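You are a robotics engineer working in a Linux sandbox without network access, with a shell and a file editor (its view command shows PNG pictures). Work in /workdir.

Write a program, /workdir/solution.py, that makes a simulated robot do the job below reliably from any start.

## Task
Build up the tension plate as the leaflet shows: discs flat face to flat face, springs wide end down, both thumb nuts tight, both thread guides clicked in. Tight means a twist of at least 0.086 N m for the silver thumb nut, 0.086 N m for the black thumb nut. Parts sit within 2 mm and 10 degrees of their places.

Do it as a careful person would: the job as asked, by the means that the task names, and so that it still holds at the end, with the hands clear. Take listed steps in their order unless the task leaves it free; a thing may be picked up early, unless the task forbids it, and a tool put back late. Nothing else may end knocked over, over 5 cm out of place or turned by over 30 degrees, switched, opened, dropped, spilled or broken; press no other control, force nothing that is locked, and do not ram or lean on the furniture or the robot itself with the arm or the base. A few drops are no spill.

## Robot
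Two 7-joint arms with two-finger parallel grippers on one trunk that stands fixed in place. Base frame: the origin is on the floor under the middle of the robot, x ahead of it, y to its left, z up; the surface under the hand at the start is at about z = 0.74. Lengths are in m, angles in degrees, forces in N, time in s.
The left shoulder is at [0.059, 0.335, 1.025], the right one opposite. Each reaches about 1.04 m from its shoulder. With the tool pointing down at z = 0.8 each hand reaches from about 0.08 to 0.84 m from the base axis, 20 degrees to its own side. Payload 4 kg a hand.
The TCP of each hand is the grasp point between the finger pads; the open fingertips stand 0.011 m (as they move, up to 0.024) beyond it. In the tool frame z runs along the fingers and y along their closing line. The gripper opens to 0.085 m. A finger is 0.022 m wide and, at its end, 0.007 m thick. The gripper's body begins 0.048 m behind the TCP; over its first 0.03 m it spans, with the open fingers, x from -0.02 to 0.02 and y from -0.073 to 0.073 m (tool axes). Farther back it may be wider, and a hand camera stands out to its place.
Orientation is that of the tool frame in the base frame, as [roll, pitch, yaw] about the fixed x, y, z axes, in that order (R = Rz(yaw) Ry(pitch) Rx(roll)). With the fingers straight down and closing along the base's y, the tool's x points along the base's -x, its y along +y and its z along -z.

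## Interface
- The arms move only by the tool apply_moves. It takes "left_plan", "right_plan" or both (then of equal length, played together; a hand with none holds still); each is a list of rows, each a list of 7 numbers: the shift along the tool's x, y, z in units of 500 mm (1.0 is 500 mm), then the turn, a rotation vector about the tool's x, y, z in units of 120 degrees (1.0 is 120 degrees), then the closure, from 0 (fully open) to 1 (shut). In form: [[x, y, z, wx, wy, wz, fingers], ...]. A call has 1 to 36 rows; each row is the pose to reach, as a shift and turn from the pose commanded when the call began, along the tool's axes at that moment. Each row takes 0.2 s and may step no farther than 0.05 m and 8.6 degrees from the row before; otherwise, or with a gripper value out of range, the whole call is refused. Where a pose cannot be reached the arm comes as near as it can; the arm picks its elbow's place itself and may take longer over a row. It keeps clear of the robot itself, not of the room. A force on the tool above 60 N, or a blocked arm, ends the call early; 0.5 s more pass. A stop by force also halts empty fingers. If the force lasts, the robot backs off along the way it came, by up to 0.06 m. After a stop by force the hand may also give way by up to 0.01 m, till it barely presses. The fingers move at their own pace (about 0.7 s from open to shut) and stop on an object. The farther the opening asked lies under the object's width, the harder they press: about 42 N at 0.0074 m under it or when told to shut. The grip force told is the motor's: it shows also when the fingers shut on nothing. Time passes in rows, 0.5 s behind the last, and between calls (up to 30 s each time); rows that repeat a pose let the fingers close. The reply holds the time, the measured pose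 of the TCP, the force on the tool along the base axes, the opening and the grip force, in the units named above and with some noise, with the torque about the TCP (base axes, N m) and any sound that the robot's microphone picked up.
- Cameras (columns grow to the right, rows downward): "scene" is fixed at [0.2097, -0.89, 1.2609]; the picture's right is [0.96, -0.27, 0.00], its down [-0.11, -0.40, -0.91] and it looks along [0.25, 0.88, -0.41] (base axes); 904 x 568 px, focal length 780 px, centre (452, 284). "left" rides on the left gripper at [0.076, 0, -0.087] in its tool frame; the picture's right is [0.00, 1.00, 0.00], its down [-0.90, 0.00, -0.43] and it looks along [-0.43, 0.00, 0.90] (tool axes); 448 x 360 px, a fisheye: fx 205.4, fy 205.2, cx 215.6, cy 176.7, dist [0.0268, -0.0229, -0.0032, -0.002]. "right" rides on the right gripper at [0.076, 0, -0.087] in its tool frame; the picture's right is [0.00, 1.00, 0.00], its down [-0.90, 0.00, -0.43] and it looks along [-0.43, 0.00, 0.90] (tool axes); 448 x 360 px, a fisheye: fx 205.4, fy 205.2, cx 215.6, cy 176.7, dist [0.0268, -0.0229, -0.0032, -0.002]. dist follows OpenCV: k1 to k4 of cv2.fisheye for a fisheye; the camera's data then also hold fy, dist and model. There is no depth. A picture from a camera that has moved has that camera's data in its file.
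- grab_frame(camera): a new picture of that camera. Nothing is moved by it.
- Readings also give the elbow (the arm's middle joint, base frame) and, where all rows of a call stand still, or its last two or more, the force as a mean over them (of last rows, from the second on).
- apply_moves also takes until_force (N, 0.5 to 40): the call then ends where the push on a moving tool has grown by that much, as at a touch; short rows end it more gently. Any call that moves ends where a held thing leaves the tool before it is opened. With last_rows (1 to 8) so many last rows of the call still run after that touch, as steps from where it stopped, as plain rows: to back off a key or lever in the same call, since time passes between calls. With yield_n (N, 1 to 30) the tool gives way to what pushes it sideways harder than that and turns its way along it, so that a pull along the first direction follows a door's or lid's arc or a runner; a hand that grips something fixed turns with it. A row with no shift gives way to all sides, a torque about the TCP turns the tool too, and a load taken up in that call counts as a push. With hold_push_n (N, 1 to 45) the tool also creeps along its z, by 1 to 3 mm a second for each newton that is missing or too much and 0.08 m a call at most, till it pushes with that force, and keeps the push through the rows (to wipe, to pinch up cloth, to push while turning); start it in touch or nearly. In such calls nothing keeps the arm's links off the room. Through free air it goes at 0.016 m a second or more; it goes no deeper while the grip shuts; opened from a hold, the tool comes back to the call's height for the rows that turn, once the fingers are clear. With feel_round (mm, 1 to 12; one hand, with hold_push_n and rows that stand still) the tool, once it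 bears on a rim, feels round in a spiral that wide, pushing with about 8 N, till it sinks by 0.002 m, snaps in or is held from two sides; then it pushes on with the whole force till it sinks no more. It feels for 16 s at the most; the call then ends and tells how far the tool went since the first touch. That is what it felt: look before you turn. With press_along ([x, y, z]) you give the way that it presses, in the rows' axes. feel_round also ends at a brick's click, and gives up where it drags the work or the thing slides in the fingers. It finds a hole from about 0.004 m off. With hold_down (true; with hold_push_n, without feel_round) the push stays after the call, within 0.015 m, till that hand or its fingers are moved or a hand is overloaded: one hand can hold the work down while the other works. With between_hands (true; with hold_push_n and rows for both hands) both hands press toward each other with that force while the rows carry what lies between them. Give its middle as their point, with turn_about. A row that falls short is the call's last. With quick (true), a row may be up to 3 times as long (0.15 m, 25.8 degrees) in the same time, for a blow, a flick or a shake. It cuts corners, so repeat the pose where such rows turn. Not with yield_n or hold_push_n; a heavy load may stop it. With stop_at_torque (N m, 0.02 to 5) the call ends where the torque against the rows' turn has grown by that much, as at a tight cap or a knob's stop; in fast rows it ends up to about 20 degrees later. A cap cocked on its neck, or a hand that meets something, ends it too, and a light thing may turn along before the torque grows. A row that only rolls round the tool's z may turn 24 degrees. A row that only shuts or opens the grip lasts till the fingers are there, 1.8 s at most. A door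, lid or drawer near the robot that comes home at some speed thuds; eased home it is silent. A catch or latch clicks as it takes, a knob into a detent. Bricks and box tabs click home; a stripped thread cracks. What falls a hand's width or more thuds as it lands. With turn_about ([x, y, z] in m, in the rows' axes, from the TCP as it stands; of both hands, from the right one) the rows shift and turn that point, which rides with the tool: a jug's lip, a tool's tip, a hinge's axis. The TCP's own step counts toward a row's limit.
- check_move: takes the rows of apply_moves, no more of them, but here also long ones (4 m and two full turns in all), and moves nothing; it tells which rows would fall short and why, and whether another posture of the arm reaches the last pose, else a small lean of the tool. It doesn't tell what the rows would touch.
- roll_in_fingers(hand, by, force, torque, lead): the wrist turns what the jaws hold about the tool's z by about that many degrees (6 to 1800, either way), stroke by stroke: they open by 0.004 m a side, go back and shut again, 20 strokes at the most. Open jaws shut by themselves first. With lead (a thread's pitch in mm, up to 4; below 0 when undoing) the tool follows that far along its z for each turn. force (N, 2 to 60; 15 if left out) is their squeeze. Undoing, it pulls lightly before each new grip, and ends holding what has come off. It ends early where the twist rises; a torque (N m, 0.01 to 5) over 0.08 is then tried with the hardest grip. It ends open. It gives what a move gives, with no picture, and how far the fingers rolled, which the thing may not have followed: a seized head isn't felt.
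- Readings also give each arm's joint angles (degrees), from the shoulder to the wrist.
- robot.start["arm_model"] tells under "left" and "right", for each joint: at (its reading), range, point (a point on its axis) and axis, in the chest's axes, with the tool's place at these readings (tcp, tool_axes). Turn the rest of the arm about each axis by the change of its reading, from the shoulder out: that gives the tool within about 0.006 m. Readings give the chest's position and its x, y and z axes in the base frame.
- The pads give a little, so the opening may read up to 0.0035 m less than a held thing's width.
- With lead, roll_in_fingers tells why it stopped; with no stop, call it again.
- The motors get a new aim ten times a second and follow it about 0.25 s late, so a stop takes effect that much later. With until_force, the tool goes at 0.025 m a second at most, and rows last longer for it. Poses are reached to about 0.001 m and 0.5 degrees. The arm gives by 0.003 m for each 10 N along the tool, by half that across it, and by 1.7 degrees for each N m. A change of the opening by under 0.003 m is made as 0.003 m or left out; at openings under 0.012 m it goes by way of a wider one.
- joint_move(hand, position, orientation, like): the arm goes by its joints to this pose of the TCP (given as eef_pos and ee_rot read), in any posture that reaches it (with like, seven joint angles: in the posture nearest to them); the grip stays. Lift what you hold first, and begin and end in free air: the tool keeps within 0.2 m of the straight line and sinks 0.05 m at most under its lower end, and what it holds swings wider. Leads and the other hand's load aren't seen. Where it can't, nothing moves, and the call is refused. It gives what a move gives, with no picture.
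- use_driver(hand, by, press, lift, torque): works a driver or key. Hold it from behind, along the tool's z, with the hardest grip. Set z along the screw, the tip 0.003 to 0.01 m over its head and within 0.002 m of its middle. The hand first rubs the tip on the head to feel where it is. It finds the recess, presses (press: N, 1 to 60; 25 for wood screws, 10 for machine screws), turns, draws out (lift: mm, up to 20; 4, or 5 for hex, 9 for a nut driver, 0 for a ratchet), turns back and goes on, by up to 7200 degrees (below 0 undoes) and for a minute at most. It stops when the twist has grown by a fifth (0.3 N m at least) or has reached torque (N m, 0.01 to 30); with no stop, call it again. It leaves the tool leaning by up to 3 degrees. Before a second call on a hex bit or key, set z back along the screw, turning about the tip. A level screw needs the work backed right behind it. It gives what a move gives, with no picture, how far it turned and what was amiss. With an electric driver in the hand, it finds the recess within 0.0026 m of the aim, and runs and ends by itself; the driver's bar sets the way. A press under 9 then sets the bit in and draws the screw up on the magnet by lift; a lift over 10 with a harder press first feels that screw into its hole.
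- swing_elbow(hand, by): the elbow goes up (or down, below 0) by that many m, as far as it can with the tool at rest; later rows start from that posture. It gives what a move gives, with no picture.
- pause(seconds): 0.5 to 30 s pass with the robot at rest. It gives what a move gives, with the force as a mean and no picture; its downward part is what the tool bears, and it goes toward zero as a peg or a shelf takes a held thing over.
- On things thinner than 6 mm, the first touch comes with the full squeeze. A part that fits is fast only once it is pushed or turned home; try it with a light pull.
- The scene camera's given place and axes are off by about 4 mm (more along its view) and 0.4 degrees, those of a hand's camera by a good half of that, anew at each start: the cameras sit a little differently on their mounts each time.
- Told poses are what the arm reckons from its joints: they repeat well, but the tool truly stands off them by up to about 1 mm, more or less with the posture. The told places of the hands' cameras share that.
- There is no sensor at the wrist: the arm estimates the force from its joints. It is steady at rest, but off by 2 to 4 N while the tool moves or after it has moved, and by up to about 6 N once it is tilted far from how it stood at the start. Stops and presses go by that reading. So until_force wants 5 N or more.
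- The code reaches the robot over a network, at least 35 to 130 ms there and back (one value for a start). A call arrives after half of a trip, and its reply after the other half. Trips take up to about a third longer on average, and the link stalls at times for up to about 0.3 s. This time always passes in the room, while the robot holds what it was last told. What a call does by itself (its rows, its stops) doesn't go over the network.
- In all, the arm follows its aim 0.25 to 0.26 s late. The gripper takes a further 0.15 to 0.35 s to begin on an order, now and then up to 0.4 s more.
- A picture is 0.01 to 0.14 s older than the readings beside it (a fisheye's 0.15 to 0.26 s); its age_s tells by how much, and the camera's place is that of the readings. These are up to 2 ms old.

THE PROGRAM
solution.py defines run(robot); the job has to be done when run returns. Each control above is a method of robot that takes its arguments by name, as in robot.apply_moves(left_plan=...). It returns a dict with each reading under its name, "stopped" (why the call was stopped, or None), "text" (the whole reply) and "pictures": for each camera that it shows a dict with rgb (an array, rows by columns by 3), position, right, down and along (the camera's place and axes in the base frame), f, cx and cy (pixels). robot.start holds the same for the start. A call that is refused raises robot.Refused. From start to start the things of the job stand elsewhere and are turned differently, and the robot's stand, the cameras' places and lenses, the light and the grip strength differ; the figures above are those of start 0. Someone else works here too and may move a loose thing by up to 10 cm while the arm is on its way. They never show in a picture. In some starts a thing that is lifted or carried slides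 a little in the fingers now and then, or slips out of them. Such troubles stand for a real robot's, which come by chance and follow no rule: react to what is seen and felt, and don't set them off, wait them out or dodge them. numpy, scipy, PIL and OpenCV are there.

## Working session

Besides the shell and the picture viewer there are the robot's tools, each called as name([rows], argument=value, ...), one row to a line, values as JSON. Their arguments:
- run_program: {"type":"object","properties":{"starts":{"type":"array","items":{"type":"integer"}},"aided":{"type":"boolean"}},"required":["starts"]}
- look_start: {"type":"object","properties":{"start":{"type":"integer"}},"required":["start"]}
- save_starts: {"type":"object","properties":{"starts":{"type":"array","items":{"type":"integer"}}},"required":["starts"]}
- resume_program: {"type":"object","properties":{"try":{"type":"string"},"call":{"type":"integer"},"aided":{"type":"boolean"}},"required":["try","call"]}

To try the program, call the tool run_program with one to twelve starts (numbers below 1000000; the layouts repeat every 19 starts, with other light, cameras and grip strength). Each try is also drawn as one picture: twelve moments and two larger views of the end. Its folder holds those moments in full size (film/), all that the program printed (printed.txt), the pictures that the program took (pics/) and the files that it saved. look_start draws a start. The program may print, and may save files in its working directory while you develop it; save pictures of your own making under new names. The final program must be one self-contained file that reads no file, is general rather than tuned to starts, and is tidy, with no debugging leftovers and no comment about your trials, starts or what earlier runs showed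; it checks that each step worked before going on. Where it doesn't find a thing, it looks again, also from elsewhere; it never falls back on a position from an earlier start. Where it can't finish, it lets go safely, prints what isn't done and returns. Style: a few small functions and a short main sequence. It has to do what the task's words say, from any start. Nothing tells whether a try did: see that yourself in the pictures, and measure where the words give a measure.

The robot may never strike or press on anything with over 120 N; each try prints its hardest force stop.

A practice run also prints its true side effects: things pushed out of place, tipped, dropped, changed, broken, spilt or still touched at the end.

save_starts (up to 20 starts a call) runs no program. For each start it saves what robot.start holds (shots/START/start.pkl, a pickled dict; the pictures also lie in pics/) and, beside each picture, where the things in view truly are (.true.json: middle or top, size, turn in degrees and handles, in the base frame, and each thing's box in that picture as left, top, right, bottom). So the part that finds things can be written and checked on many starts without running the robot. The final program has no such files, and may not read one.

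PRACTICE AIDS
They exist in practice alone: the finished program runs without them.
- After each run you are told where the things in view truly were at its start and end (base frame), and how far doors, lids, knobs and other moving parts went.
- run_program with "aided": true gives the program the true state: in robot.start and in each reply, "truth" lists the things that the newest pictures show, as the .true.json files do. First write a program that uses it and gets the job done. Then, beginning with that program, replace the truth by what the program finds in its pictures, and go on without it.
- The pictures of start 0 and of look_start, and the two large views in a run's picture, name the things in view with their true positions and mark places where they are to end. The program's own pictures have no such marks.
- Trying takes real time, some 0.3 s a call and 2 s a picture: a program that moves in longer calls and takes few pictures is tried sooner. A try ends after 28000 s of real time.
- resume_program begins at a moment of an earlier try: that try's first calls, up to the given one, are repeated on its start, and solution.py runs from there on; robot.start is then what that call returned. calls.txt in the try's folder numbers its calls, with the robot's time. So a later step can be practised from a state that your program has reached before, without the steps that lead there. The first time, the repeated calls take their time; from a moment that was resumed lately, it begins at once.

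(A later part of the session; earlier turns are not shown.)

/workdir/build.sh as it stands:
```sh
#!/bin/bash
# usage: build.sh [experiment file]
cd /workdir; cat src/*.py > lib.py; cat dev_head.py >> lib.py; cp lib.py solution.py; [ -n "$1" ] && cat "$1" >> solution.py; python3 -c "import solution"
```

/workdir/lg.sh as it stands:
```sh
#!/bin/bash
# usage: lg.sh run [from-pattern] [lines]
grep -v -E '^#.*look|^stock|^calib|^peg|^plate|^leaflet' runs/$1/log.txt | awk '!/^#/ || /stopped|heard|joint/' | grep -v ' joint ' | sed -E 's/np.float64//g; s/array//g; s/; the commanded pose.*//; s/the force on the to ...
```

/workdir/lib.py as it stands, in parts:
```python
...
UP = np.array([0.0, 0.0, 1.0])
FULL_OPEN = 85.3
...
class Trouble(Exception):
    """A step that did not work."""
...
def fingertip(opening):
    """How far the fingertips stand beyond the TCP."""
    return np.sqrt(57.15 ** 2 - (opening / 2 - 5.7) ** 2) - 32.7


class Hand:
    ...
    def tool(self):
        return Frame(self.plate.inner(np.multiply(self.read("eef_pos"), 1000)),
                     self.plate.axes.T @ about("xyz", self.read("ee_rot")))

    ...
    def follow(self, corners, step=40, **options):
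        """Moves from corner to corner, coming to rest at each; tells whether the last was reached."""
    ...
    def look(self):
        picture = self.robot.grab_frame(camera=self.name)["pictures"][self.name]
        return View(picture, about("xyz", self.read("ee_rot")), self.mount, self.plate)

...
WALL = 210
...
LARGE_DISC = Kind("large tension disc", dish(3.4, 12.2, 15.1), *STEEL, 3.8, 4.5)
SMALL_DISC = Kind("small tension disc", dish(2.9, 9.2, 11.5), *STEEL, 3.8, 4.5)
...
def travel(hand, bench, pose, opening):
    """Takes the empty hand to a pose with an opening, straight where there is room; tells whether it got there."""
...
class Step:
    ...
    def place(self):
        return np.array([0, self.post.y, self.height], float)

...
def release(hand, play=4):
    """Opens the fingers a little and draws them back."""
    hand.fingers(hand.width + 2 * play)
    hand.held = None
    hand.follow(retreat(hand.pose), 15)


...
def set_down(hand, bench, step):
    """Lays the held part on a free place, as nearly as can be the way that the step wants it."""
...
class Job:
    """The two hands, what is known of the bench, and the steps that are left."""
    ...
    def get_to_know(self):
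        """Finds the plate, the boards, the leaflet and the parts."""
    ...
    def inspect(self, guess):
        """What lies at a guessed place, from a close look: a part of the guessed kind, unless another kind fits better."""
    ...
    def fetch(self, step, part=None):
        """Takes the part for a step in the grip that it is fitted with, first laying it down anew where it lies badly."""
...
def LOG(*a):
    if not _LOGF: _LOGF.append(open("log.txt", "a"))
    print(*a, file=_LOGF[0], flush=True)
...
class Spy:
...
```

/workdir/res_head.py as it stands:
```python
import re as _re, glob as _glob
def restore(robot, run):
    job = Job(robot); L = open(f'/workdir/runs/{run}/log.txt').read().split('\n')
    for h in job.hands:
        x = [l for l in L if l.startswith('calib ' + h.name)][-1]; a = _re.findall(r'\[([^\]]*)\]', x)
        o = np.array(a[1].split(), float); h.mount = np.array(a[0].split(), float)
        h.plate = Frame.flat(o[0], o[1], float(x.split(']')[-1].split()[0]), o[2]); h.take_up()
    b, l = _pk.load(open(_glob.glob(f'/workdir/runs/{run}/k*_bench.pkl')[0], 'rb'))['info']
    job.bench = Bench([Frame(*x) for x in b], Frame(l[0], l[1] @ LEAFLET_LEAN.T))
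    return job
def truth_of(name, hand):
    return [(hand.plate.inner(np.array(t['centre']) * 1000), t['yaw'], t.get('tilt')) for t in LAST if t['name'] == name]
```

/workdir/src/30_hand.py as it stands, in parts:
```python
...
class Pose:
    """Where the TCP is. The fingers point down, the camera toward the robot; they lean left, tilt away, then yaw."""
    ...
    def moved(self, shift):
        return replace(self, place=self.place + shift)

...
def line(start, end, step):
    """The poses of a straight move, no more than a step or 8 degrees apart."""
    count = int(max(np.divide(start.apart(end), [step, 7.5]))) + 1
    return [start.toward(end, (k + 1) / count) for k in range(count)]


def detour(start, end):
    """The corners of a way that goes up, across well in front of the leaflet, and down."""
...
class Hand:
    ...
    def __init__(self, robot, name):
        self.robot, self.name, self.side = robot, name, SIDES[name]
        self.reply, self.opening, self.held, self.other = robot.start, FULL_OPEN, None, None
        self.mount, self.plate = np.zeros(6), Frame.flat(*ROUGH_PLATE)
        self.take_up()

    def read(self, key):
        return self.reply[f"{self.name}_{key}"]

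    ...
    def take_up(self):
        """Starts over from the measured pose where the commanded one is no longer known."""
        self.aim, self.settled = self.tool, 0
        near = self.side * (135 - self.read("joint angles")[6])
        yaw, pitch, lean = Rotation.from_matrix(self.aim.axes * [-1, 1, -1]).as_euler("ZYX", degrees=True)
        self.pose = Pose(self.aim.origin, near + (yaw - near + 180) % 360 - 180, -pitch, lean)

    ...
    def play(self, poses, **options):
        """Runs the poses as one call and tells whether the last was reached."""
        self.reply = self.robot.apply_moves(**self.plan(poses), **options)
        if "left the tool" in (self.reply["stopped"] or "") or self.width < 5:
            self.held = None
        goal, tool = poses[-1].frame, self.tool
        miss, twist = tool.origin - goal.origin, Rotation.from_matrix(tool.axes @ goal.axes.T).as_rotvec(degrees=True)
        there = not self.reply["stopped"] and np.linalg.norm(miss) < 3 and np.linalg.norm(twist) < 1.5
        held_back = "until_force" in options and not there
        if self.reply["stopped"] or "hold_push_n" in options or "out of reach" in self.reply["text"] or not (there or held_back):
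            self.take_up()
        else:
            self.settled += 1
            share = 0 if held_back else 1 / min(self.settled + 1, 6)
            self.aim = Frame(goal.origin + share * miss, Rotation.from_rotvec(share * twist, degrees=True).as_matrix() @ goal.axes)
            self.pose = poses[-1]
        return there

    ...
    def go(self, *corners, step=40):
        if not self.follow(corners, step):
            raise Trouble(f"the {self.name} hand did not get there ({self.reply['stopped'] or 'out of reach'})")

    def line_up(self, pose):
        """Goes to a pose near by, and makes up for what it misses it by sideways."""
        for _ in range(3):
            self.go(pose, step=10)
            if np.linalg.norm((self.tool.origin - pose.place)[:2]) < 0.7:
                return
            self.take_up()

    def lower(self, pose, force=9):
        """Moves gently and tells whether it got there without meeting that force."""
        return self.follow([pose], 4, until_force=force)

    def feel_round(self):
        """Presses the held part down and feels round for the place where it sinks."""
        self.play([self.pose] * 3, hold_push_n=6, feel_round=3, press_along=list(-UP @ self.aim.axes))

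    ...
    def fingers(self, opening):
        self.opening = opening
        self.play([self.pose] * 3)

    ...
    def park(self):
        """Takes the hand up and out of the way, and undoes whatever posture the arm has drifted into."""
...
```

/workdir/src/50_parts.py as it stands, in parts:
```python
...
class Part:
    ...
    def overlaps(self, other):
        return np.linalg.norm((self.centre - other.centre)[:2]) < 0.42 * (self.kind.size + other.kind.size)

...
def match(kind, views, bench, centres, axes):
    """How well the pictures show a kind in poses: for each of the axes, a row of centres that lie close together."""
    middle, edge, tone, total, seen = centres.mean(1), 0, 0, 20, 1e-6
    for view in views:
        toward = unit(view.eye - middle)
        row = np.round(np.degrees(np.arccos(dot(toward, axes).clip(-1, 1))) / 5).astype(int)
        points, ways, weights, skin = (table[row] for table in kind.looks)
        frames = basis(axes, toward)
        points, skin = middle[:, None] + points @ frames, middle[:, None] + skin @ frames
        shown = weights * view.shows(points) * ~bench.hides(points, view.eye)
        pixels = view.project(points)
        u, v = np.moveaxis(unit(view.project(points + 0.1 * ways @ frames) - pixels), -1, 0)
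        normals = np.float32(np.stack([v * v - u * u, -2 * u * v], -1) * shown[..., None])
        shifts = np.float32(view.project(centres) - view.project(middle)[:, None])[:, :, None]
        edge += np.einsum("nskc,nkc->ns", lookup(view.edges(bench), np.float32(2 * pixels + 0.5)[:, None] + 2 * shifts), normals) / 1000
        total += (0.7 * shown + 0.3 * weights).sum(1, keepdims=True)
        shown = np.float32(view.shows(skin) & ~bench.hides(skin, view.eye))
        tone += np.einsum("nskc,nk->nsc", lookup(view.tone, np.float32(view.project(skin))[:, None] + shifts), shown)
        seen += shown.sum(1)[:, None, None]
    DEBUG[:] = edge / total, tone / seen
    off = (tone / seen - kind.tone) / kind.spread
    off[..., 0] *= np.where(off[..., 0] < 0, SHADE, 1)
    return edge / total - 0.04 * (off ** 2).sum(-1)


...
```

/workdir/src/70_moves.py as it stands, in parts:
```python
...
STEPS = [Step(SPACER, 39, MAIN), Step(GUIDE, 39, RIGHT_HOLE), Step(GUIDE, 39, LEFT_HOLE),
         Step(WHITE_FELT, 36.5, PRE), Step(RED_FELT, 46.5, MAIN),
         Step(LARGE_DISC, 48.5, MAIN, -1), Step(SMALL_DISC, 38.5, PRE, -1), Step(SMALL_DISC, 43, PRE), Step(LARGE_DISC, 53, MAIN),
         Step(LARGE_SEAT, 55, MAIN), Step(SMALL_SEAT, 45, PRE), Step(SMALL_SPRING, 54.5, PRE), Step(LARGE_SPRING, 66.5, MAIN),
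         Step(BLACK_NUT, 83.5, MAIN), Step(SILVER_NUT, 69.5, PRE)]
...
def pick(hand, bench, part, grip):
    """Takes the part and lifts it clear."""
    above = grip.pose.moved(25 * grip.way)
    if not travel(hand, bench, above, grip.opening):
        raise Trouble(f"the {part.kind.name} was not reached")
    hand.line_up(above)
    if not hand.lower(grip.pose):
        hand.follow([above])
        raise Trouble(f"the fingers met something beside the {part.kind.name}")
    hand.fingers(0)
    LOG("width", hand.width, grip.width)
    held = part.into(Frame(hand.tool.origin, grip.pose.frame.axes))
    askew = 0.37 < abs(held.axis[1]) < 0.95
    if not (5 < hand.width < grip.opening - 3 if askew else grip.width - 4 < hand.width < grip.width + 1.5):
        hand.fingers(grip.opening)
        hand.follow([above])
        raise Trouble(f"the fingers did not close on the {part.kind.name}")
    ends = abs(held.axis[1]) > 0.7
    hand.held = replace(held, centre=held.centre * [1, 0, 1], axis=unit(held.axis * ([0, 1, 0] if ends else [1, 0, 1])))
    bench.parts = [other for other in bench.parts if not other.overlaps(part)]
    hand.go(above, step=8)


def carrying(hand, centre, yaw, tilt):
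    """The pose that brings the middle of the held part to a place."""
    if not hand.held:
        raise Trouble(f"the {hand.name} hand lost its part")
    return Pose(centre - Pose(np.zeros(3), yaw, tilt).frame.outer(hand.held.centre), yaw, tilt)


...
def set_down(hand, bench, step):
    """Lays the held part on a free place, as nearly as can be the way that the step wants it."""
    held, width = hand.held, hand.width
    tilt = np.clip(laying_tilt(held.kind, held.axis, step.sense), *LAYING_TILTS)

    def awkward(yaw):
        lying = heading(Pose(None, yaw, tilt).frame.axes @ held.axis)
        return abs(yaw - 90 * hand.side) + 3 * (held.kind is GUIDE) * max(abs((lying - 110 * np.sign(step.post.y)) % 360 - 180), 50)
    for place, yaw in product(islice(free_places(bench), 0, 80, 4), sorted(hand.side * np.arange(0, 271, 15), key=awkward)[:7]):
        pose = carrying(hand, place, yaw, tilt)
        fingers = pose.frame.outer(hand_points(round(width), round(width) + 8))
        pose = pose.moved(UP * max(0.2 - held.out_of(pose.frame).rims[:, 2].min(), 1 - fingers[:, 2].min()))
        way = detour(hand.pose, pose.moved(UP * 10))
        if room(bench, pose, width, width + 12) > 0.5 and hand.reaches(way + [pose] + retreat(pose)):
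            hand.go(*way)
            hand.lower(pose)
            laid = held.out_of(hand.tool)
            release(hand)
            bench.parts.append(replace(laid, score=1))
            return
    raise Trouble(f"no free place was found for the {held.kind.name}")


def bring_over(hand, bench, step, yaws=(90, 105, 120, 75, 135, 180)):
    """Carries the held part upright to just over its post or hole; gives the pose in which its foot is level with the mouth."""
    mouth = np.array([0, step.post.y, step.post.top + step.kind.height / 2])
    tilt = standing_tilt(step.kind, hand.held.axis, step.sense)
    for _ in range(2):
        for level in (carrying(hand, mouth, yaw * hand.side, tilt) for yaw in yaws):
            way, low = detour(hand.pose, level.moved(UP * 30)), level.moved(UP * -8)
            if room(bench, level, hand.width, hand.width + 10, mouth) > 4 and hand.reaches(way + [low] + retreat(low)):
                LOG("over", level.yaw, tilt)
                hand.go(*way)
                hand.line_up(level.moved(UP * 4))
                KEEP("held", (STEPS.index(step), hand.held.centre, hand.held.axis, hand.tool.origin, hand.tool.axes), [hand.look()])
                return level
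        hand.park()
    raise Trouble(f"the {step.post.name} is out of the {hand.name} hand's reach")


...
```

```bash
cd /workdir && cat > ed.py <<'E'
def sub(f, *pairs):
    s=open('/workdir/src/'+f).read()
    for a,b in pairs:
        assert s.count(a)==1,(f,a,s.count(a))
        s=s.replace(a,b)
    open('/workdir/src/'+f,'w').write(s)
E
python3 - <<'E'
from ed import sub
sub('30_hand.py',
('''or self.width < 5:''','''or self.width < 1.5:'''),
('''self.reply, self.opening, self.held, self.other = robot.start, FULL_OPEN, None, None
''','''self.reply, self.opening, self.other = robot.start, FULL_OPEN, None
        self.held, self.held_width = None, 0
'''),
('''    def feel_round(self):
''','''    def check_hold(self):
        if not self.held:
            raise Trouble(f"a part slipped out of the {self.name} hand")
        if abs(self.width - self.held_width) > 3:
            raise Trouble(f"the {self.held.kind.name} turned in the fingers")

    def feel_round(self):
'''))
sub('70_moves.py',
('''    bench.parts = [other for other in bench.parts if not other.overlaps(part)]
    hand.go(above, step=8)
''','''    hand.held_width = hand.width
    bench.parts = [other for other in bench.parts if not other.overlaps(part)]
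    hand.go(above, step=8)
    hand.check_hold()
'''),
('''    if not hand.held:
        raise Trouble(f"the {hand.name} hand lost its part")
    return Pose(centre''','''    return Pose(centre'''),
('''                hand.line_up(level.moved(UP * 4))
''','''                hand.line_up(level.moved(UP * 4))
                hand.check_hold()
'''),
('''        hand.park()
    raise Trouble(f"the {step.post.name} is out''','''        hand.park()
        hand.check_hold()
    raise Trouble(f"the {step.post.name} is out'''),
('''        if not hand.held:
            raise Trouble(f"the {step.kind.name} slipped out of the fingers")
        if level.place''','''        hand.check_hold()
        if level.place'''),
('''        if not hand.held:
            raise Trouble(f"the {step.kind.name} slipped out of the fingers")
        hand.lower(hand.pose''','''        hand.check_hold()
        hand.lower(hand.pose'''),
("detour(hand.pose, pose.moved(UP * 10))","detour(hand.pose, pose.moved(UP * 20))"))
sub('50_parts.py',
('''    return edge / total - 0.04 * (off ** 2).sum(-1)
''','''    return edge / total - 0.04 * (off ** 2).sum(-1) - (centres[..., 0] > WALL - 5)
'''))
E
cat > exp21.py <<'E'
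_bring = bring_over; _dropped = set(); _rng = np.random.default_rng(int(_time.time()))
DROP = range(15)
def bring_over(hand, bench, step, *a):
    i = STEPS.index(step)
    if i in DROP and i not in _dropped:
        _dropped.add(i)
        goal = carrying(hand, np.array([0, step.post.y, step.post.top + 30.]), 90 * hand.side, 0)
        way = [hand.pose] + detour(hand.pose, goal)
        poses = [p for a, b in zip(way, way[1:]) for p in line(a, b, 25)]
        k = int(_rng.integers(1, len(poses)))
        rows = poses[:k + 1]
        while len(rows) > 20: hand.play(rows[:20]); rows = rows[20:]
        plan = hand.plan(rows + poses[k + 1:k + 4]); key = hand.name + "_plan"
        for r in plan[key][max(len(rows) - 2, 0):]: r[6] = float(1 - (hand.width + 8) / FULL_OPEN)
        hand.reply = hand.robot.apply_moves(**plan); hand.take_up(); hand.fingers(0); hand.held = None
        LOG("DROPPED", step.kind.name, "at", poses[k].place)
        raise Trouble("dropped on purpose")
    return _bring(hand, bench, step, *a)
E
./build.sh exp21.py
```

```text
(no output)
```

run_program(starts=[39,40,45,54], aided=true)

```text
start 39: the program ran to its end; ended at 2237 s after 1218 calls; force stops 0; side effects: none; picture: runs/020_start39/film.png
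truly, at the start (base frame, m): white felt washer middle [0.405, 0.416, 0.762], turned 101.0 degrees; small tension disc middle [0.416, 0.361, 0.759], turned 101.0 degrees; small tension disc middle [0.426, 0.306, 0.762], turned 101.0 degrees; small spring seat middle [0.436, 0.251, 0.762], turned 101.0 degrees; small beehive spring middle [0.33, 0.265, 0.747], turned -5.0 degrees; blue spacer barrel middle [0.384, 0.065, 0.745], turned 41.0 degrees; red felt washer middle [0.42, -0.11, 0.762], turned 92.0 degrees; large tension disc middle [0.422, -0.166, 0.759], turned 92.0 degrees; large tension disc middle [0.424, -0.222, 0.762], turned 92.0 degrees; large spring seat middle [0.426, -0.278, 0.762], turned 92.0 degrees; large beehive spring middle [0.599, -0.317, 0.749], turned -44.0 degrees; silver thumb nut middle [0.323, 0.054, 0.748], turned 60.0 degrees; thread guide middle [0.361, 0.132, 0.747], turned 104.0 degrees; black thumb nut middle [0.355, -0.211, 0.748], turned 108.0 degrees; thread guide middle [0.319, -0.069, 0.747], turned 7.0 degrees; leaflet middle [0.62, 0.048, 0.887], turned -86.0 degrees
truly, at the end (base frame, m): white felt washer middle [0.48, 0.083, 0.776], turned 81.0 degrees; small tension disc middle [0.416, 0.361, 0.759], turned 101.0 degrees; small tension disc middle [0.426, 0.306, 0.762], turned 101.0 degrees; small spring seat middle [0.436, 0.251, 0.762], turned 101.0 degrees; small beehive spring middle [0.33, 0.265, 0.747], turned -5.0 degrees; blue spacer barrel middle [0.48, 0.017, 0.779], turned -12.0 degrees; red felt washer middle [0.48, 0.017, 0.786], turned 163.0 degrees; large tension disc middle [0.39, 0.033, 0.742], turned -180.0 degrees; large tension disc middle [0.424, -0.222, 0.762], turned 92.0 degrees;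 large spring seat middle [0.426, -0.278, 0.762], turned 92.0 degrees; large beehive spring middle [0.599, -0.317, 0.749], turned -44.0 degrees; silver thumb nut middle [0.323, 0.054, 0.748], turned 60.0 degrees; thread guide middle [0.48, -0.032, 0.779], turned -87.0 degrees; black thumb nut middle [0.355, -0.211, 0.748], turned 108.0 degrees; thread guide middle [0.48, 0.132, 0.779], turned 177.0 degrees; peg board middle [0.45, 0.339, 0.752], turned -79.0 degrees
Stopped, because the fingers did not close on the large tension disc. Not done: lower large tension disc at the main post; lower small tension disc at the pre-tension post

start 40: the program ran to its end; ended at 2327 s after 1313 calls; force stops 0; side effects: none; picture: runs/020_start40/film.png
truly, at the start (base frame, m): white felt washer middle [0.372, 0.318, 0.762], turned 80.0 degrees; small tension disc middle [0.362, 0.263, 0.759], turned 80.0 degrees; small tension disc middle [0.352, 0.208, 0.762], turned 80.0 degrees; small spring seat middle [0.343, 0.153, 0.762], turned 80.0 degrees; small beehive spring middle [0.502, 0.313, 0.747], turned -139.0 degrees; blue spacer barrel middle [0.382, -0.069, 0.745], turned -148.0 degrees; red felt washer middle [0.436, -0.174, 0.762], turned 93.0 degrees; large tension disc middle [0.439, -0.23, 0.759], turned 93.0 degrees; large tension disc middle [0.443, -0.286, 0.762], turned 93.0 degrees; large spring seat middle [0.446, -0.342, 0.762], turned 93.0 degrees; large beehive spring middle [0.375, -0.222, 0.749], turned 8.0 degrees; silver thumb nut middle [0.429, 0.443, 0.748], turned 150.0 degrees; thread guide middle [0.351, -0.02, 0.747], turned -155.0 degrees; black thumb nut middle [0.29, -0.162, 0.748], turned -104.0 degrees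; thread guide middle [0.374, -0.149, 0.747], turned -4.0 degrees; peg board middle [0.387, 0.23, 0.752], turned -100.0 degrees
truly, at the end (base frame, m): white felt washer middle [0.479, 0.033, 0.776], turned -11.0 degrees; small tension disc middle [0.362, 0.263, 0.759], turned 80.0 degrees; small tension disc middle [0.352, 0.208, 0.762], turned 80.0 degrees; small spring seat middle [0.343, 0.153, 0.762], turned 80.0 degrees; small beehive spring middle [0.502, 0.313, 0.747], turned -139.0 degrees; blue spacer barrel middle [0.48, -0.033, 0.779], turned 121.0 degrees; red felt washer middle [0.48, -0.033, 0.786], turned 35.0 degrees; large tension disc middle [0.435, -0.12, 0.742], turned 105.0 degrees; large tension disc middle [0.443, -0.286, 0.762], turned 93.0 degrees; large spring seat middle [0.446, -0.342, 0.762], turned 93.0 degrees; large beehive spring middle [0.375, -0.222, 0.749], turned 8.0 degrees; silver thumb nut middle [0.429, 0.443, 0.748], turned 150.0 degrees; thread guide middle [0.48, 0.082, 0.779], turned -43.0 degrees; black thumb nut middle [0.29, -0.162, 0.748], turned -104.0 degrees; thread guide middle [0.48, -0.082, 0.779], turned 58.0 degrees; peg board middle [0.387, 0.23, 0.752], turned -100.0 degrees
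Stopped, because the fingers did not close on the large tension disc. Not done: lower large tension disc at the main post; lower small tension disc at the pre-tension post

start 45: the program ran to its end; ended at 1863 s after 1047 calls; force stops 0; side effects: none; picture: runs/020_start45/film.png
truly, at the start (base frame, m): white felt washer middle [0.421, 0.306, 0.762], turned 85.0 degrees; small tension disc middle [0.417, 0.25, 0.759], turned 85.0 degrees; small tension disc middle [0.412, 0.195, 0.762], turned 85.0 degrees; small spring seat middle [0.408, 0.139, 0.762], turned 85.0 degrees; small beehive spring middle [0.574, 0.071, 0.747], turned -83.0 degrees; blue spacer barrel middle [0.386, -0.432, 0.745], turned -66.0 degrees; red felt washer middle [0.381, -0.133, 0.762], turned 95.0 degrees; large tension disc middle [0.387, -0.189, 0.759], turned 95.0 degrees; large tension disc middle [0.392, -0.244, 0.762], turned 95.0 degrees; large spring seat middle [0.397, -0.3, 0.762], turned 95.0 degrees; large beehive spring middle [0.608, -0.483, 0.749], turned -94.0 degrees; silver thumb nut middle [0.46, 0.066, 0.748], turned -151.0 degrees; thread guide middle [0.448, -0.044, 0.747], turned 135.0 degrees; black thumb nut middle [0.344, -0.376, 0.748], turned -131.0 degrees; thread guide middle [0.577, -0.31, 0.747], turned 72.0 degrees; peg board middle [0.419, -0.214, 0.752], turned -85.0 degrees
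truly, at the end (base frame, m): 
Stopped, because the fingers did not close on the large tension disc. Not done: lower large tension disc at the main post; lower small tension disc at the pre-tension post

start 54: the program ran to its end; ended at 1675 s after 951 calls; force stops 0; side effects: none; picture: runs/020_start54/film.png
truly, at the start (base frame, m): white felt washer middle [0.328, 0.3, 0.762], turned 100.0 degrees; small tension disc middle [0.338, 0.245, 0.759], turned 100.0 degrees; small tension disc middle [0.348, 0.19, 0.762], turned 100.0 degrees; small spring seat middle [0.357, 0.135, 0.762], turned 100.0 degrees; small beehive spring middle [0.498, 0.076, 0.747], turned 77.0 degrees; blue spacer barrel middle [0.55, -0.307, 0.745], turned 15.0 degrees; red felt washer middle [0.368, -0.267, 0.762], turned 106.0 degrees; large tension disc middle [0.384, -0.32, 0.759], turned 106.0 degrees; large tension disc middle [0.399, -0.374, 0.762], turned 106.0 degrees; large spring seat middle [0.414, -0.428, 0.762], turned 106.0 degrees; large beehive spring middle [0.331, -0.042, 0.749], turned 29.0 degrees; silver thumb nut middle [0.582, 0.213, 0.748], turned 10.0 degrees; thread guide middle [0.436, -0.18, 0.747], turned 50.0 degrees; black thumb nut middle [0.413, 0.034, 0.748], turned -42.0 degrees; thread guide middle [0.295, 0.019, 0.747], turned -129.0 degrees; peg board middle [0.42, -0.339, 0.752], turned -74.0 degrees
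truly, at the end (base frame, m): white felt washer middle [0.328, 0.3, 0.762], turned 100.0 degrees; small tension disc middle [0.338, 0.245, 0.759], turned 100.0 degrees; small tension disc middle [0.348, 0.19, 0.762], turned 100.0 degrees; small spring seat middle [0.357, 0.135, 0.762], turned 100.0 degrees; small beehive spring middle [0.498, 0.076, 0.747], turned 77.0 degrees; blue spacer barrel middle [0.465, -0.077, 0.779], turned 5.0 degrees; red felt washer middle [0.368, -0.267, 0.762], turned 106.0 degrees; large tension disc middle [0.384, -0.32, 0.759], turned 106.0 degrees; large tension disc middle [0.399, -0.374, 0.762], turned 106.0 degrees; large spring seat middle [0.414, -0.428, 0.762], turned 106.0 degrees; large beehive spring middle [0.331, -0.042, 0.749], turned 29.0 degrees; silver thumb nut middle [0.582, 0.213, 0.748], turned 10.0 degrees; thread guide middle [0.436, -0.18, 0.747], turned 50.0 degrees; black thumb nut middle [0.413, 0.034, 0.748], turned -42.0 degrees; thread guide middle [0.295, 0.019, 0.747], turned -129.0 degrees; peg board middle [0.42, -0.339, 0.752], turned -74.0 degrees
Stopped, because the blue spacer barrel was not found. Not done: blue spacer barrel at the main post; thread guide at the right hole
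```

```bash
cd /workdir; for r in 39 40 45 54; do echo "--- $r"; ./lg.sh 020_start$r | grep -E '^(DROPPED|inspect|restage|TROUBLE|width|=====)' | grep -v purpose | awk '/DROPPED/{f=1} /=====/{f=0} f' | sed -E 's/inspect [a-z ]*\[[^]]*\]/ insp/; s/TROUBLE the/ !/' | cut -c1-110 | tr '\n' ' ' | sed 's/DROPPED/\n D/g' | cut -c1-600; echo; done; ./lg.sh 020_start39 | grep -E '^grip' | tail -2
```

```text
--- 39

 D blue spacer barrel at [ 0. -32.92 140. ]  insp 0.78 -> [-20.53 -29.54 39. ] [0. 0. 1.] 0.59 width 23.7 24.0 
 D thread guide at [ -0. -77.7 88.77]  insp 0.34 -> [-32.63 -26.7 14.5 ] [ 0.39 -0.92 0. ] 0.35  insp 0.40 -> [-119. 82.66 6.5 ] [-0.26 0.97 0. ] 0.53  ! thread guide was not reached  insp 0.37 -> [-32.72 -26.84 14.5 ] [ 0.39 -0.92 0. ] 0.35  insp 0.40 -> [-119.1 82.68 6.5 ] [-0.24 0.97 0. ] 0.55 width 12.7 13.0 
 D thread guide at [ -0. 78.33 106.37]  insp 0.55 -> [ -3.03 140.12 6.5 ] [0.06 1. 0. ] 0.50 width 12.7 13.0 
 D white felt washer at [-35.66 128.05 140. ]  insp 0.83 -> [-34.94 133.61 2.5 ] [0. 0. 1.] 0.93 width 14.8 15.0 
 D red felt washer at [ -59.35 -159.95 140. ]  insp 0.69 -> [ -81.95 -159.25 12.5 ] [0. 0. 1.] 0.74 width 20.0 20.0 
 D large tension disc at [ -38.67 -124.23 140. ]  insp 0.36 -> [ -60.87 -126.42 7.63] [-0. 0.49 0.87] 0.64 restage width 30.0 30.2  insp 1.00 -> [-104.15 -15.65 2.05] [ 0. 0. -1.] 0.67 restage width 0.0 30.2  ! fingers did not close on the large tension disc  insp 0.64 -> [-107.08 -13.04 2.05] [ 0. 0. -1.] 0.69 restage width 0.0 30.2  ! fingers did not close on the large tension disc  insp 0.65 -> [-100.55 -14.82 2.05] [ 0. 0. -1.] 0.68 restage width 0.0 30.2  ! fingers did not close on the large tension disc  insp 0.65 -> [-101.08 -14.17 2.05] [ 0. 0. -1.] 0.70 restage width 0.0 30.2  ! finge

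--- 40

 D blue spacer barrel at [ 0. -32.61 140. ]  insp 0.78 -> [-16.49 -31.22 39. ] [0. 0. 1.] 0.67 width 23.09 24.0 
 D thread guide at [ -0. -77.57 89.17]  insp 0.48 -> [-128.16 -20.45 6.49] [-0.9 -0.43 0. ] 0.49 width 12.9 13.0  ! right hand did not get there (out of reach)  insp 0.46 -> [-62.53 -85.65 6.5 ] [-0.94 -0.35 0. ] 0.54 width 12.9 13.0  ! right hand did not get there (out of reach)  insp 0.45 -> [-138. -9.45 6.5 ] [-0. 1. 0.] 0.57 width 12.9 13.0 
 D thread guide at [ -0. 77.94 106.32]  insp 0.31 -> [71.31 24.9 6.5 ] [ 0.34 -0.94 0. ] 0.41 restage width 26.9 26.0  insp 1.00 -> [-99.19 -0.97 6.5 ] [ 0.94 -0.34 0. ] 0.47 width 12.9 13.0 
 D white felt washer at [-41.82 103.86 140. ]  insp 0.82 -> [-33.42 108.82 2.5 ] [0. 0. 1.] 0.92 width 14.7 15.0 
 D red felt washer at [ -43.03 -173.82 140. ]  insp 0.90 -> [ -16.11 -176.89 12.5 ] [0. 0. 1.] 0.85 width 19.90 20.0 
 D large tension disc at [ -29.61 -131.36 140. ]  insp 0.70 -> [ -26.94 -124.73 2.05] [ 0. 0. -1.] 0.67 restage width 0.0 30.2  ! fingers did not close on the large tension disc  insp 0.59 -> [ -31.09 -124.26 2.05] [ 0. 0. -1.] 0.67 restage width 0.0 30.2  ! fingers did not close on the large tension disc  insp 0.62 -> [ -35.04 -122.83 2.05] [ 0. 0. -1.] 0.65 restage width 0.0 30.2  ! fingers did not close on the large tension disc  insp 0.68 -> [ -39.97 -121.4 2.05] [ 0. 0. -1.] 0.63 restage width 0.0 30.2  ! fingers did not close on the large tension disc 

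--- 45

 D blue spacer barrel at [-20. -32.82 140. ]  insp 0.59 -> [-22.9 -38.66 39. ] [0. 0. 1.] 0.52 width 24.1 24.0 
 D thread guide at [ -0. -77.29 89.49]  insp 0.43 -> [-107.05 -55.01 16.5 ] [1. 0.03 0. ] 0.42 width 13.0 13.0 
 D thread guide at [ -0. 77.86 106.04]  insp 0.33 -> [79.48 59.25 6.46] [-0.85 -0.53 0. ] 0.41 width 13.0 13.0 
 D white felt washer at [-44.9 125.23 140. ]  insp 0.72 -> [-44.48 132.57 2.5 ] [0. 0. 1.] 0.82 width 14.0 15.0 
 D red felt washer at [-148.2 -82.74 140. ]  insp 0.83 -> [-124.7 -77.77 12.5 ] [0. 0. 1.] 0.77 width 19.40 20.0 
 D large tension disc at [-72.63 -78.35 140. ]  insp 0.56 -> [-128.95 -37.95 2.05] [ 0. 0. -1.] 0.64 restage width 0.0 30.2  ! fingers did not close on the large tension disc  insp 0.54 -> [-121.85 -37.68 2.05] [ 0. 0. -1.] 0.60 restage width 0.0 30.2  ! fingers did not close on the large tension disc  insp 0.59 -> [-111.2 -37.49 2.05] [ 0. 0. -1.] 0.58 restage width 0.0 30.2  ! fingers did not close on the large tension disc  insp 0.61 -> [-113.15 -36.66 2.05] [ 0. 0. -1.] 0.62 restage width 0.0 30.2  ! fingers did not close on the large tension disc 

--- 54

 D blue spacer barrel at [ 0. -33.15 140. ]  ! blue spacer barrel was not found  ! blue spacer barrel was not found  ! blue spacer barrel was not found  ! blue spacer barrel was not found 

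grip right ([-100.55, -14.82, 26.22]), yaw=np.int64(-110), tilt=0, lean=0), width=(30.2), opening=(44.19), way=([ 0., -0., 1.]))
grip right ([-101.08, -14.17, 26.22]), yaw=np.int64(-110), tilt=0, lean=0), width=(30.2), opening=(44.19), way=([ 0., -0., 1.]))
```

```bash
cd /workdir; cat res_head.py > exp22.py; cat >> exp22.py <<'E'
def run(robot):
    robot = Spy(robot); job = Job(robot); job.get_to_know(); B = job.bench
    for i in (5, 6, 8, 7):
        step = STEPS[i]; h = job.fetch(step); set_down(h, B, step); LOG("laid", B.parts[-1].centre, B.parts[-1].axis)
    LOG("READY")
    for kind, hand in ((LARGE_DISC, job.hands[0]), (SMALL_DISC, job.hands[1])):
        g = [p for p in B.parts if p.kind is kind and p.axis[2] < 0][0]
        for mode in ("touch", "push", "push12"):
            g = job.inspect(g)
            pose = Pose(g.centre * [1, 1, 0] + UP * fingertip(kind.width + 6), 90 * hand.side)
            travel(hand, B, pose.moved(UP * 25), kind.width + 6); hand.line_up(pose.moved(UP * 6))
            hand.lower(pose.moved(UP * -6), 6); LOG("tips", hand.tool.origin[2] - pose.place[2])
            if mode == "touch": hand.fingers(0)
            else:
                f = 5 if mode == "push" else 12
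                hand.play([hand.pose] * 3, hold_push_n=f); hand.opening = 0; hand.play([hand.pose] * 5, hold_push_n=f)
            LOG("RESULT", kind.name, mode, hand.width, hand.tool.origin[2] - fingertip(hand.width))
            z = hand.pose; hand.follow([z.moved(UP * 30)], 8); hand.look(); LOG("lifted", hand.width, truth_of(kind.name, hand))
            hand.follow([z.moved(UP * 30 + [30, 0, 0]), z.moved(UP * 30)]); LOG("shaken", hand.width)
            hand.lower(z); release(hand)
E
./build.sh exp22.py
```

```text
(no output)
```

run_program(starts=[39], aided=true)

```text
start 39: the program ran to its end; ended at 598 s after 318 calls; force stops 0; side effects: none; picture: runs/021_start39/film.png
truly, at the start (base frame, m): white felt washer middle [0.405, 0.416, 0.762], turned 101.0 degrees; small tension disc middle [0.416, 0.361, 0.759], turned 101.0 degrees; small tension disc middle [0.426, 0.306, 0.762], turned 101.0 degrees; small spring seat middle [0.436, 0.251, 0.762], turned 101.0 degrees; small beehive spring middle [0.33, 0.265, 0.747], turned -5.0 degrees; blue spacer barrel middle [0.384, 0.065, 0.745], turned 41.0 degrees; red felt washer middle [0.42, -0.11, 0.762], turned 92.0 degrees; large tension disc middle [0.422, -0.166, 0.759], turned 92.0 degrees; large tension disc middle [0.424, -0.222, 0.762], turned 92.0 degrees; large spring seat middle [0.426, -0.278, 0.762], turned 92.0 degrees; large beehive spring middle [0.599, -0.317, 0.749], turned -44.0 degrees; silver thumb nut middle [0.323, 0.054, 0.748], turned 60.0 degrees; thread guide middle [0.361, 0.132, 0.747], turned 104.0 degrees; black thumb nut middle [0.355, -0.211, 0.748], turned 108.0 degrees; thread guide middle [0.319, -0.069, 0.747], turned 7.0 degrees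; leaflet middle [0.62, 0.048, 0.887], turned -86.0 degrees
truly, at the end (base frame, m):
```

```bash
cd /workdir && cat > lf.sh <<'E'
#!/bin/bash
# usage: lf.sh run pattern : non-call lines + calls with options after pattern
awk "/$2/,0" runs/$1/log.txt | grep -v look | sed -E 's/np.float64//g; s/array//g; s/; the commanded pose.*//; s/the force on the tool changed by as much as was asked/FORCE/; s/ j \[[^]]*\]//; s/([0-9]\.[0-9]{2})[0-9]{4,}/\1/g; s/ +/ /g' | awk '!/^#/ || /\{.[a-z]/' | cut -c1-${3:-200}
E
chmod +x lf.sh; grep -B3 READY runs/021_start39/log.txt | cut -c1-60; grep laid runs/021_start39/log.txt; ./lf.sh 021_start39 READY
```

```text
#187 t=342.0 apply l n=3  [0.3793, -0.031, 0.7651] [-179.9, 
#188 t=344.5 apply l n=10  [0.3784, -0.0304, 0.8149] [-179.9
laid [-99.48 -80.53   3.85] [-0. -0.  1.]
READY
laid [-119.76  -30.02    7.55] [-0.  0. -1.]
laid [-170.34  -49.66    7.45] [-0. -0. -1.]
laid [-170.56   49.84    3.85] [ 0. -0.  1.]
laid [-99.48 -80.53   3.85] [-0. -0.  1.]
READY
inspect large tension disc [-119.76 -30.02 7.55] 1.00 -> [-119.83 -31.52 2.05] [ 0. 0. -1.] 0.67
#201 t=368.2 apply r n=8 {'until_force': 6} [0.3596, 0.0182, 0.7628] [179.9, 0.0, 90.0] F [1.7, -1.3, 1.8] w 0.036 0.6 stopped in row 6 (right hand): FORCE
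tips -0.18
RESULT large tension disc touch 0.0 4.14
lifted 0.0 [(([-117.4 , -30.54, 2.11]), 90.0, 180), (([-170.32, 49.51, 2.11]), 90.0, 0)]
shaken 0.0
#206 t=376.0 apply r n=12 {'until_force': 9} [0.3604, 0.0193, 0.7682] [179.7, -0.4, 90.0] F [-0.7, -0.3, 0.8] w 0.0 20.7 
inspect large tension disc [-119.83 -31.52 2.05] 0.67 -> [-117.56 -31.16 2.05] [ 0. 0. -1.] 0.67
#221 t=403.8 apply r n=8 {'until_force': 6} [0.362, 0.0189, 0.7632] [-179.9, 0.2, 89.9] F [-0.5, -1.5, 1.1] w 0.0364 0.0 stopped in row 5 (right hand): FORCE
tips 0.21
#222 t=405.0 apply r n=3 {'hold_push_n': 5} [0.3621, 0.0191, 0.7631] [180.0, 0.0, 90.3] F [-0.8, -2.1, 6.1] w 0.0368 0.1 
#223 t=407.3 apply r n=5 {'hold_push_n': 5} [0.3622, 0.0196, 0.7637] [179.9, -0.2, 90.2] F [0.4, -0.5, 4.1] w 0.0283 24.8 
RESULT large tension disc push 28.29 -0.01
lifted 28.29 [(([-117.4 , -31.54, 30.11]), 90.0, 180), (([-170.32, 49.51, 2.11]), 90.0, 0)]
shaken 28.29
#227 t=414.5 apply r n=12 {'until_force': 9} [0.3622, 0.0194, 0.7637] [180.0, -0.1, 90.2] F [-0.7, -0.5, 2.7] w 0.0283 24.5 
inspect large tension disc [-117.56 -31.16 2.05] 0.67 -> [-117.41 -31.22 2.05] [ 0. 0. -1.] 0.67
#242 t=443.1 apply r n=8 {'until_force': 6} [0.3622, 0.0182, 0.7629] [179.9, 0.0, 89.8] F [0.6, -0.6, 0.8] w 0.0368 0.4 stopped in row 5 (right hand): FORCE
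tips -0.08
#243 t=444.8 apply r n=3 {'hold_push_n': 12} [0.3625, 0.0186, 0.7628] [180.0, 0.0, 90.1] F [-1.6, -3.2, 12.8] w 0.0372 2.4 
#244 t=446.9 apply r n=5 {'hold_push_n': 12} [0.3619, 0.0194, 0.7637] [180.0, -0.1, 90.0] F [-1.1, -1.8, 12.1] w 0.0279 26.3 
RESULT large tension disc push12 27.90 -0.04
lifted 27.90 [(([-117.4 , -31.54, 26.11]), 90.0, 180), (([-170.32, 49.51, 2.11]), 90.0, 0)]
shaken 27.90
#248 t=454.1 apply r n=12 {'until_force': 9} [0.3615, 0.0191, 0.7639] [180.0, -0.1, 90.0] F [0.1, -0.9, 0.8] w 0.0279 26.9 
inspect small tension disc [-170.34 -49.66 7.45] 1.00 -> [-170.75 -49.54 2.05] [ 0. 0. -1.] 0.59
#265 t=491.5 apply l n=8 {'until_force': 6} [0.3078, -0.0006, 0.7636] [-179.9, 0.0, -90.1] F [2.4, -1.2, 2.2] w 0.0279 0.6 stopped in row 6 (left hand): FORCE
tips 0.19
RESULT small tension disc touch 0.0 4.19
lifted 0.0 [(([-167.81, -49.97, 2.36]), 93.0, 180), (([-98.81, -80.97, 2.36]), 99.0, 0)]
shaken 0.0
#270 t=499.3 apply l n=12 {'until_force': 9} [0.308, -0.002, 0.7681] [-179.9, 0.0, -90.1] F [0.0, -2.0, 1.2] w 0.0 17.1 
inspect small tension disc [-170.75 -49.54 2.05] 0.59 -> [-167.63 -49.96 2.05] [ 0. 0. -1.] 0.57
#287 t=537.7 apply l n=8 {'until_force': 6} [0.3114, 0.0004, 0.7637] [-180.0, 0.0, -89.8] F [1.7, -2.5, 2.2] w 0.0289 0.1 stopped in row 5 (left hand): FORCE
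tips 0.29
#288 t=538.8 apply l n=3 {'hold_push_n': 5} [0.3114, 0.0004, 0.7637] [-180.0, 0.0, -89.8] F [1.4, -2.2, 4.2] w 0.0289 0.1 
#289 t=540.8 apply l n=5 {'hold_push_n': 5} [0.3117, -0.0015, 0.7683] [-179.9, -0.2, -90.2] F [1.3, -3.6, 6.1] w 0.0 16.7 
RESULT small tension disc push 0.0 4.49
lifted 0.0 [(([-167.81, -50.97, 2.36]), 91.0, 180), (([-98.81, -80.97, 2.36]), 99.0, 0)]
shaken 0.0
#293 t=546.9 apply l n=12 {'until_force': 9} [0.3115, -0.0016, 0.7685] [-179.8, -0.2, -90.2] F [2.5, -1.2, -0.9] w 0.0 21.1 
inspect small tension disc [-167.63 -49.96 2.05] 0.57 -> [-168.27 -50.88 2.05] [ 0. 0. -1.] 0.58
#310 t=585.5 apply l n=8 {'until_force': 6} [0.3112, -0.0007, 0.7636] [180.0, -0.1, -90.2] F [0.9, -3.1, 2.1] w 0.0289 0.0 stopped in row 5 (left hand): FORCE
tips 0.19
#311 t=586.6 apply l n=3 {'hold_push_n': 12} [0.3111, -0.0007, 0.7635] [-179.9, -0.1, -90.1] F [1.2, 0.0, 12.6] w 0.0293 0.5 
#312 t=588.6 apply l n=5 {'hold_push_n': 12} [0.3108, -0.0013, 0.7641] [-179.9, -0.1, -90.1] F [0.0, -1.7, 11.9] w 0.0216 26.4 
RESULT small tension disc push12 21.6 0.23
lifted 0.0 [(([-166.81, -50.97, 2.36]), 91.0, 180), (([-98.81, -80.97, 2.36]), 99.0, 0)]
shaken 0.0
#316 t=594.6 apply l n=12 {'until_force': 9} [0.3103, -0.001, 0.7682] [180.0, 0.0, -90.1] F [1.6, -1.9, 1.1] w 0.0 17.0 stopped in row 10 (left hand): FORCE
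```

```bash
cd /workdir && cat res_head.py > exp23.py; cat >> exp23.py <<'E'
def run(robot):
    robot = Spy(robot); job = restore(robot, '021_start39'); B = job.bench
    for h in job.hands: h.opening = h.width
    for kind, hand, g in ((SMALL_DISC, job.hands[1], np.array([-170., -50, 2])), (LARGE_DISC, job.hands[0], np.array([-120., -30, 2]))):
        for rep in range(2):
          for f, sq in product((6, 14, 25), (1, 2.5, 4, 30)):
            pose = Pose(g * [1, 1, 0] + UP * fingertip(kind.width + 6), 90 * hand.side)
            travel(hand, B, pose.moved(UP * 25), kind.width + 6); hand.look()
            T = min(truth_of(kind.name, hand), key=lambda t: np.linalg.norm(t[0] - g)); g = T[0]
            pose = Pose(g * [1, 1, 0] + UP * fingertip(kind.width + 6), 90 * hand.side)
            hand.line_up(pose.moved(UP * 5)); hand.lower(pose.moved(UP * -6), 6)
            hand.play([hand.pose] * 3, hold_push_n=f); hand.opening = max(kind.width - sq, 0); hand.play([hand.pose] * 6, hold_push_n=f)
            w, gf, tz = hand.width, hand.read('grip_force'), hand.tool.origin[2] - fingertip(hand.width)
            z = hand.pose; hand.follow([z.moved(UP * 12)], 4); hand.follow([z.moved(UP * 12 + [40, 0, 0]), z.moved(UP * 12)]); hand.look()
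            T2 = min(truth_of(kind.name, hand), key=lambda t: np.linalg.norm(t[0] - g))
            LOG("RESULT", kind.name[:5], f, sq, f"w {w:.1f} gf {gf} tz {tz:.1f} -> w {hand.width:.1f} z {T2[0][2]:.0f} tilt {T[2]} {T2[2]}")
            if T2[0][2] > 5: hand.lower(z)
            hand.fingers(kind.width + 8)
E
./build.sh exp23.py
```

```text
(no output)
```

resume_program(try="021_start39", call=188, aided=true)

```text
start 39: the program ran to its end; ended at 1284 s after 574 calls; force stops 0; side effects: none; picture: runs/022_start39/film.png
truly, at the start (base frame, m): white felt washer middle [0.405, 0.416, 0.762], turned 101.0 degrees; small tension disc middle [0.416, 0.361, 0.759], turned 101.0 degrees; small tension disc middle [0.426, 0.306, 0.762], turned 101.0 degrees; small spring seat middle [0.436, 0.251, 0.762], turned 101.0 degrees; small beehive spring middle [0.33, 0.265, 0.747], turned -5.0 degrees; blue spacer barrel middle [0.384, 0.065, 0.745], turned 41.0 degrees; red felt washer middle [0.42, -0.11, 0.762], turned 92.0 degrees; large tension disc middle [0.422, -0.166, 0.759], turned 92.0 degrees; large tension disc middle [0.424, -0.222, 0.762], turned 92.0 degrees; large spring seat middle [0.426, -0.278, 0.762], turned 92.0 degrees; large beehive spring middle [0.599, -0.317, 0.749], turned -44.0 degrees; silver thumb nut middle [0.323, 0.054, 0.748], turned 60.0 degrees; thread guide middle [0.361, 0.132, 0.747], turned 104.0 degrees; black thumb nut middle [0.355, -0.211, 0.748], turned 108.0 degrees; thread guide middle [0.319, -0.069, 0.747], turned 7.0 degrees; leaflet middle [0.62, 0.048, 0.887], turned -86.0 degrees
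truly, at the end (base frame, m): white felt washer middle [0.405, 0.416, 0.762], turned 101.0 degrees; small tension disc middle [0.341, -0.005, 0.742], turned 100.0 degrees; small tension disc middle [0.38, -0.031, 0.742], turned 99.0 degrees; small beehive spring middle [0.33, 0.265, 0.747], turned -5.0 degrees; blue spacer barrel middle [0.384, 0.065, 0.745], turned 41.0 degrees; red felt washer middle [0.42, -0.11, 0.762], turned 92.0 degrees; large tension disc middle [0.379, 0.022, 0.742], turned 90.0 degrees; large tension disc middle [0.309, 0.099, 0.742], turned 90.0 degrees; large spring seat middle [0.426, -0.278, 0.762], turned 92.0 degrees; large beehive spring middle [0.599, -0.317, 0.749], turned -44.0 degrees; silver thumb nut middle [0.323, 0.054, 0.748], turned 60.0 degrees; thread guide middle [0.361, 0.132, 0.747], turned 104.0 degrees; black thumb nut middle [0.355, -0.211, 0.748], turned 108.0 degrees; thread guide middle [0.319, -0.069, 0.747], turned 7.0 degrees; peg board middle [0.453, -0.193, 0.752], turned -88.0 degrees; leaflet middle [0.62, 0.048, 0.887], turned -86.0 degrees
```

```bash
cd /workdir && grep -E 'RESULT|Error' runs/022_start39/log.txt | cut -c8-90
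```

```text
small 6 1 w 22.0 gf 4.2 tz 0.6 -> w 22.7 z 2 tilt 180 180
small 6 2.5 w 21.6 gf 3.3 tz 0.0 -> w 21.6 z 14 tilt 180 180
small 6 4 w 21.6 gf 7.3 tz 0.0 -> w 21.6 z 13 tilt 180 180
small 6 30 w 21.6 gf 25.5 tz 0.1 -> w 0.0 z 2 tilt 180 180
small 14 1 w 21.6 gf 0.7 tz 0.1 -> w 21.6 z 14 tilt 180 180
small 14 2.5 w 21.6 gf 5.3 tz 0.0 -> w 21.6 z 14 tilt 180 180
small 14 4 w 21.6 gf 6.9 tz -0.1 -> w 21.6 z 15 tilt 180 180
small 14 30 w 21.6 gf 25.0 tz 0.0 -> w 21.6 z 14 tilt 180 180
small 25 1 w 21.6 gf 6.2 tz -0.1 -> w 21.6 z 13 tilt 180 180
small 25 2.5 w 21.6 gf 5.2 tz -0.1 -> w 21.6 z 15 tilt 180 180
small 25 4 w 21.6 gf 7.8 tz -0.1 -> w 21.6 z 14 tilt 180 180
small 25 30 w 21.6 gf 26.2 tz 0.1 -> w 21.6 z 13 tilt 180 179
small 6 1 w 21.6 gf 4.0 tz -0.2 -> w 21.6 z 13 tilt 180 180
small 6 2.5 w 21.6 gf 7.2 tz -0.1 -> w 21.6 z 14 tilt 180 180
small 6 4 w 21.6 gf 7.3 tz 0.0 -> w 21.6 z 13 tilt 180 180
small 6 30 w 0.0 gf 17.0 tz 4.4 -> w 0.0 z 2 tilt 180 180
small 14 1 w 21.6 gf 2.6 tz -0.2 -> w 21.6 z 14 tilt 180 180
small 14 2.5 w 21.6 gf 7.4 tz 0.0 -> w 21.6 z 15 tilt 180 180
small 14 4 w 21.6 gf 6.8 tz 0.1 -> w 21.6 z 14 tilt 180 180
small 14 30 w 21.6 gf 26.1 tz 0.1 -> w 21.6 z 14 tilt 180 180
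small 25 1 w 21.6 gf 5.6 tz 0.1 -> w 21.6 z 14 tilt 180 180
small 25 2.5 w 22.7 gf 7.9 tz 0.1 -> w 21.6 z 13 tilt 180 180
small 25 4 w 21.6 gf 7.8 tz 0.2 -> w 21.6 z 14 tilt 180 180
small 25 30 w 21.6 gf 26.5 tz 0.1 -> w 0.0 z 2 tilt 180 180
large 6 1 w 28.9 gf 0.0 tz -0.3 -> w 28.9 z 2 tilt 180 180
large 6 2.5 w 28.3 gf 0.3 tz 0.1 -> w 28.3 z 15 tilt 180 180
large 6 4 w 28.3 gf 4.7 tz -0.1 -> w 28.3 z 13 tilt 180 180
large 6 30 w 27.9 gf 25.4 tz 0.1 -> w 27.9 z 14 tilt 180 180
large 14 1 w 28.9 gf 1.3 tz -0.3 -> w 28.3 z 2 tilt 180 180
large 14 2.5 w 28.3 gf 4.1 tz -0.2 -> w 28.3 z 14 tilt 180 180
large 14 4 w 28.3 gf 5.5 tz 0.1 -> w 28.3 z 15 tilt 180 180
large 14 30 w 27.9 gf 26.7 tz -0.1 -> w 27.9 z 14 tilt 180 180
large 25 1 w 28.3 gf 2.9 tz -0.1 -> w 28.3 z 14 tilt 180 180
large 25 2.5 w 29.6 gf 6.6 tz -0.1 -> w 28.3 z 13 tilt 180 180
large 25 4 w 28.9 gf 8.3 tz -0.2 -> w 28.3 z 14 tilt 180 180
large 25 30 w 28.3 gf 25.7 tz -0.2 -> w 27.9 z 14 tilt 180 180
large 6 1 w 28.3 gf 2.5 tz -0.1 -> w 28.3 z 14 tilt 180 180
large 6 2.5 w 28.3 gf 6.8 tz -0.1 -> w 28.3 z 12 tilt 180 180
large 6 4 w 28.3 gf 5.5 tz -0.2 -> w 28.3 z 13 tilt 180 180
large 6 30 w 28.3 gf 27.0 tz -0.1 -> w 27.9 z 13 tilt 180 180
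large 14 1 w 28.3 gf 5.3 tz -0.3 -> w 28.3 z 14 tilt 180 180
large 14 2.5 w 28.9 gf 1.4 tz -0.2 -> w 28.3 z 15 tilt 180 180
large 14 4 w 28.3 gf 4.6 tz -0.1 -> w 28.3 z 14 tilt 180 180
large 14 30 w 27.9 gf 27.1 tz -0.0 -> w 27.9 z 15 tilt 180 180
large 25 1 w 28.3 gf 3.3 tz -0.1 -> w 28.3 z 14 tilt 180 180
large 25 2.5 w 28.9 gf 4.3 tz -0.4 -> w 28.3 z 13 tilt 180 180
large 25 4 w 28.9 gf 8.9 tz -0.4 -> w 28.3 z 14 tilt 180 180
large 25 30 w 27.9 gf 27.1 tz -0.0 -> w 27.9 z 13 tilt 180 180
```

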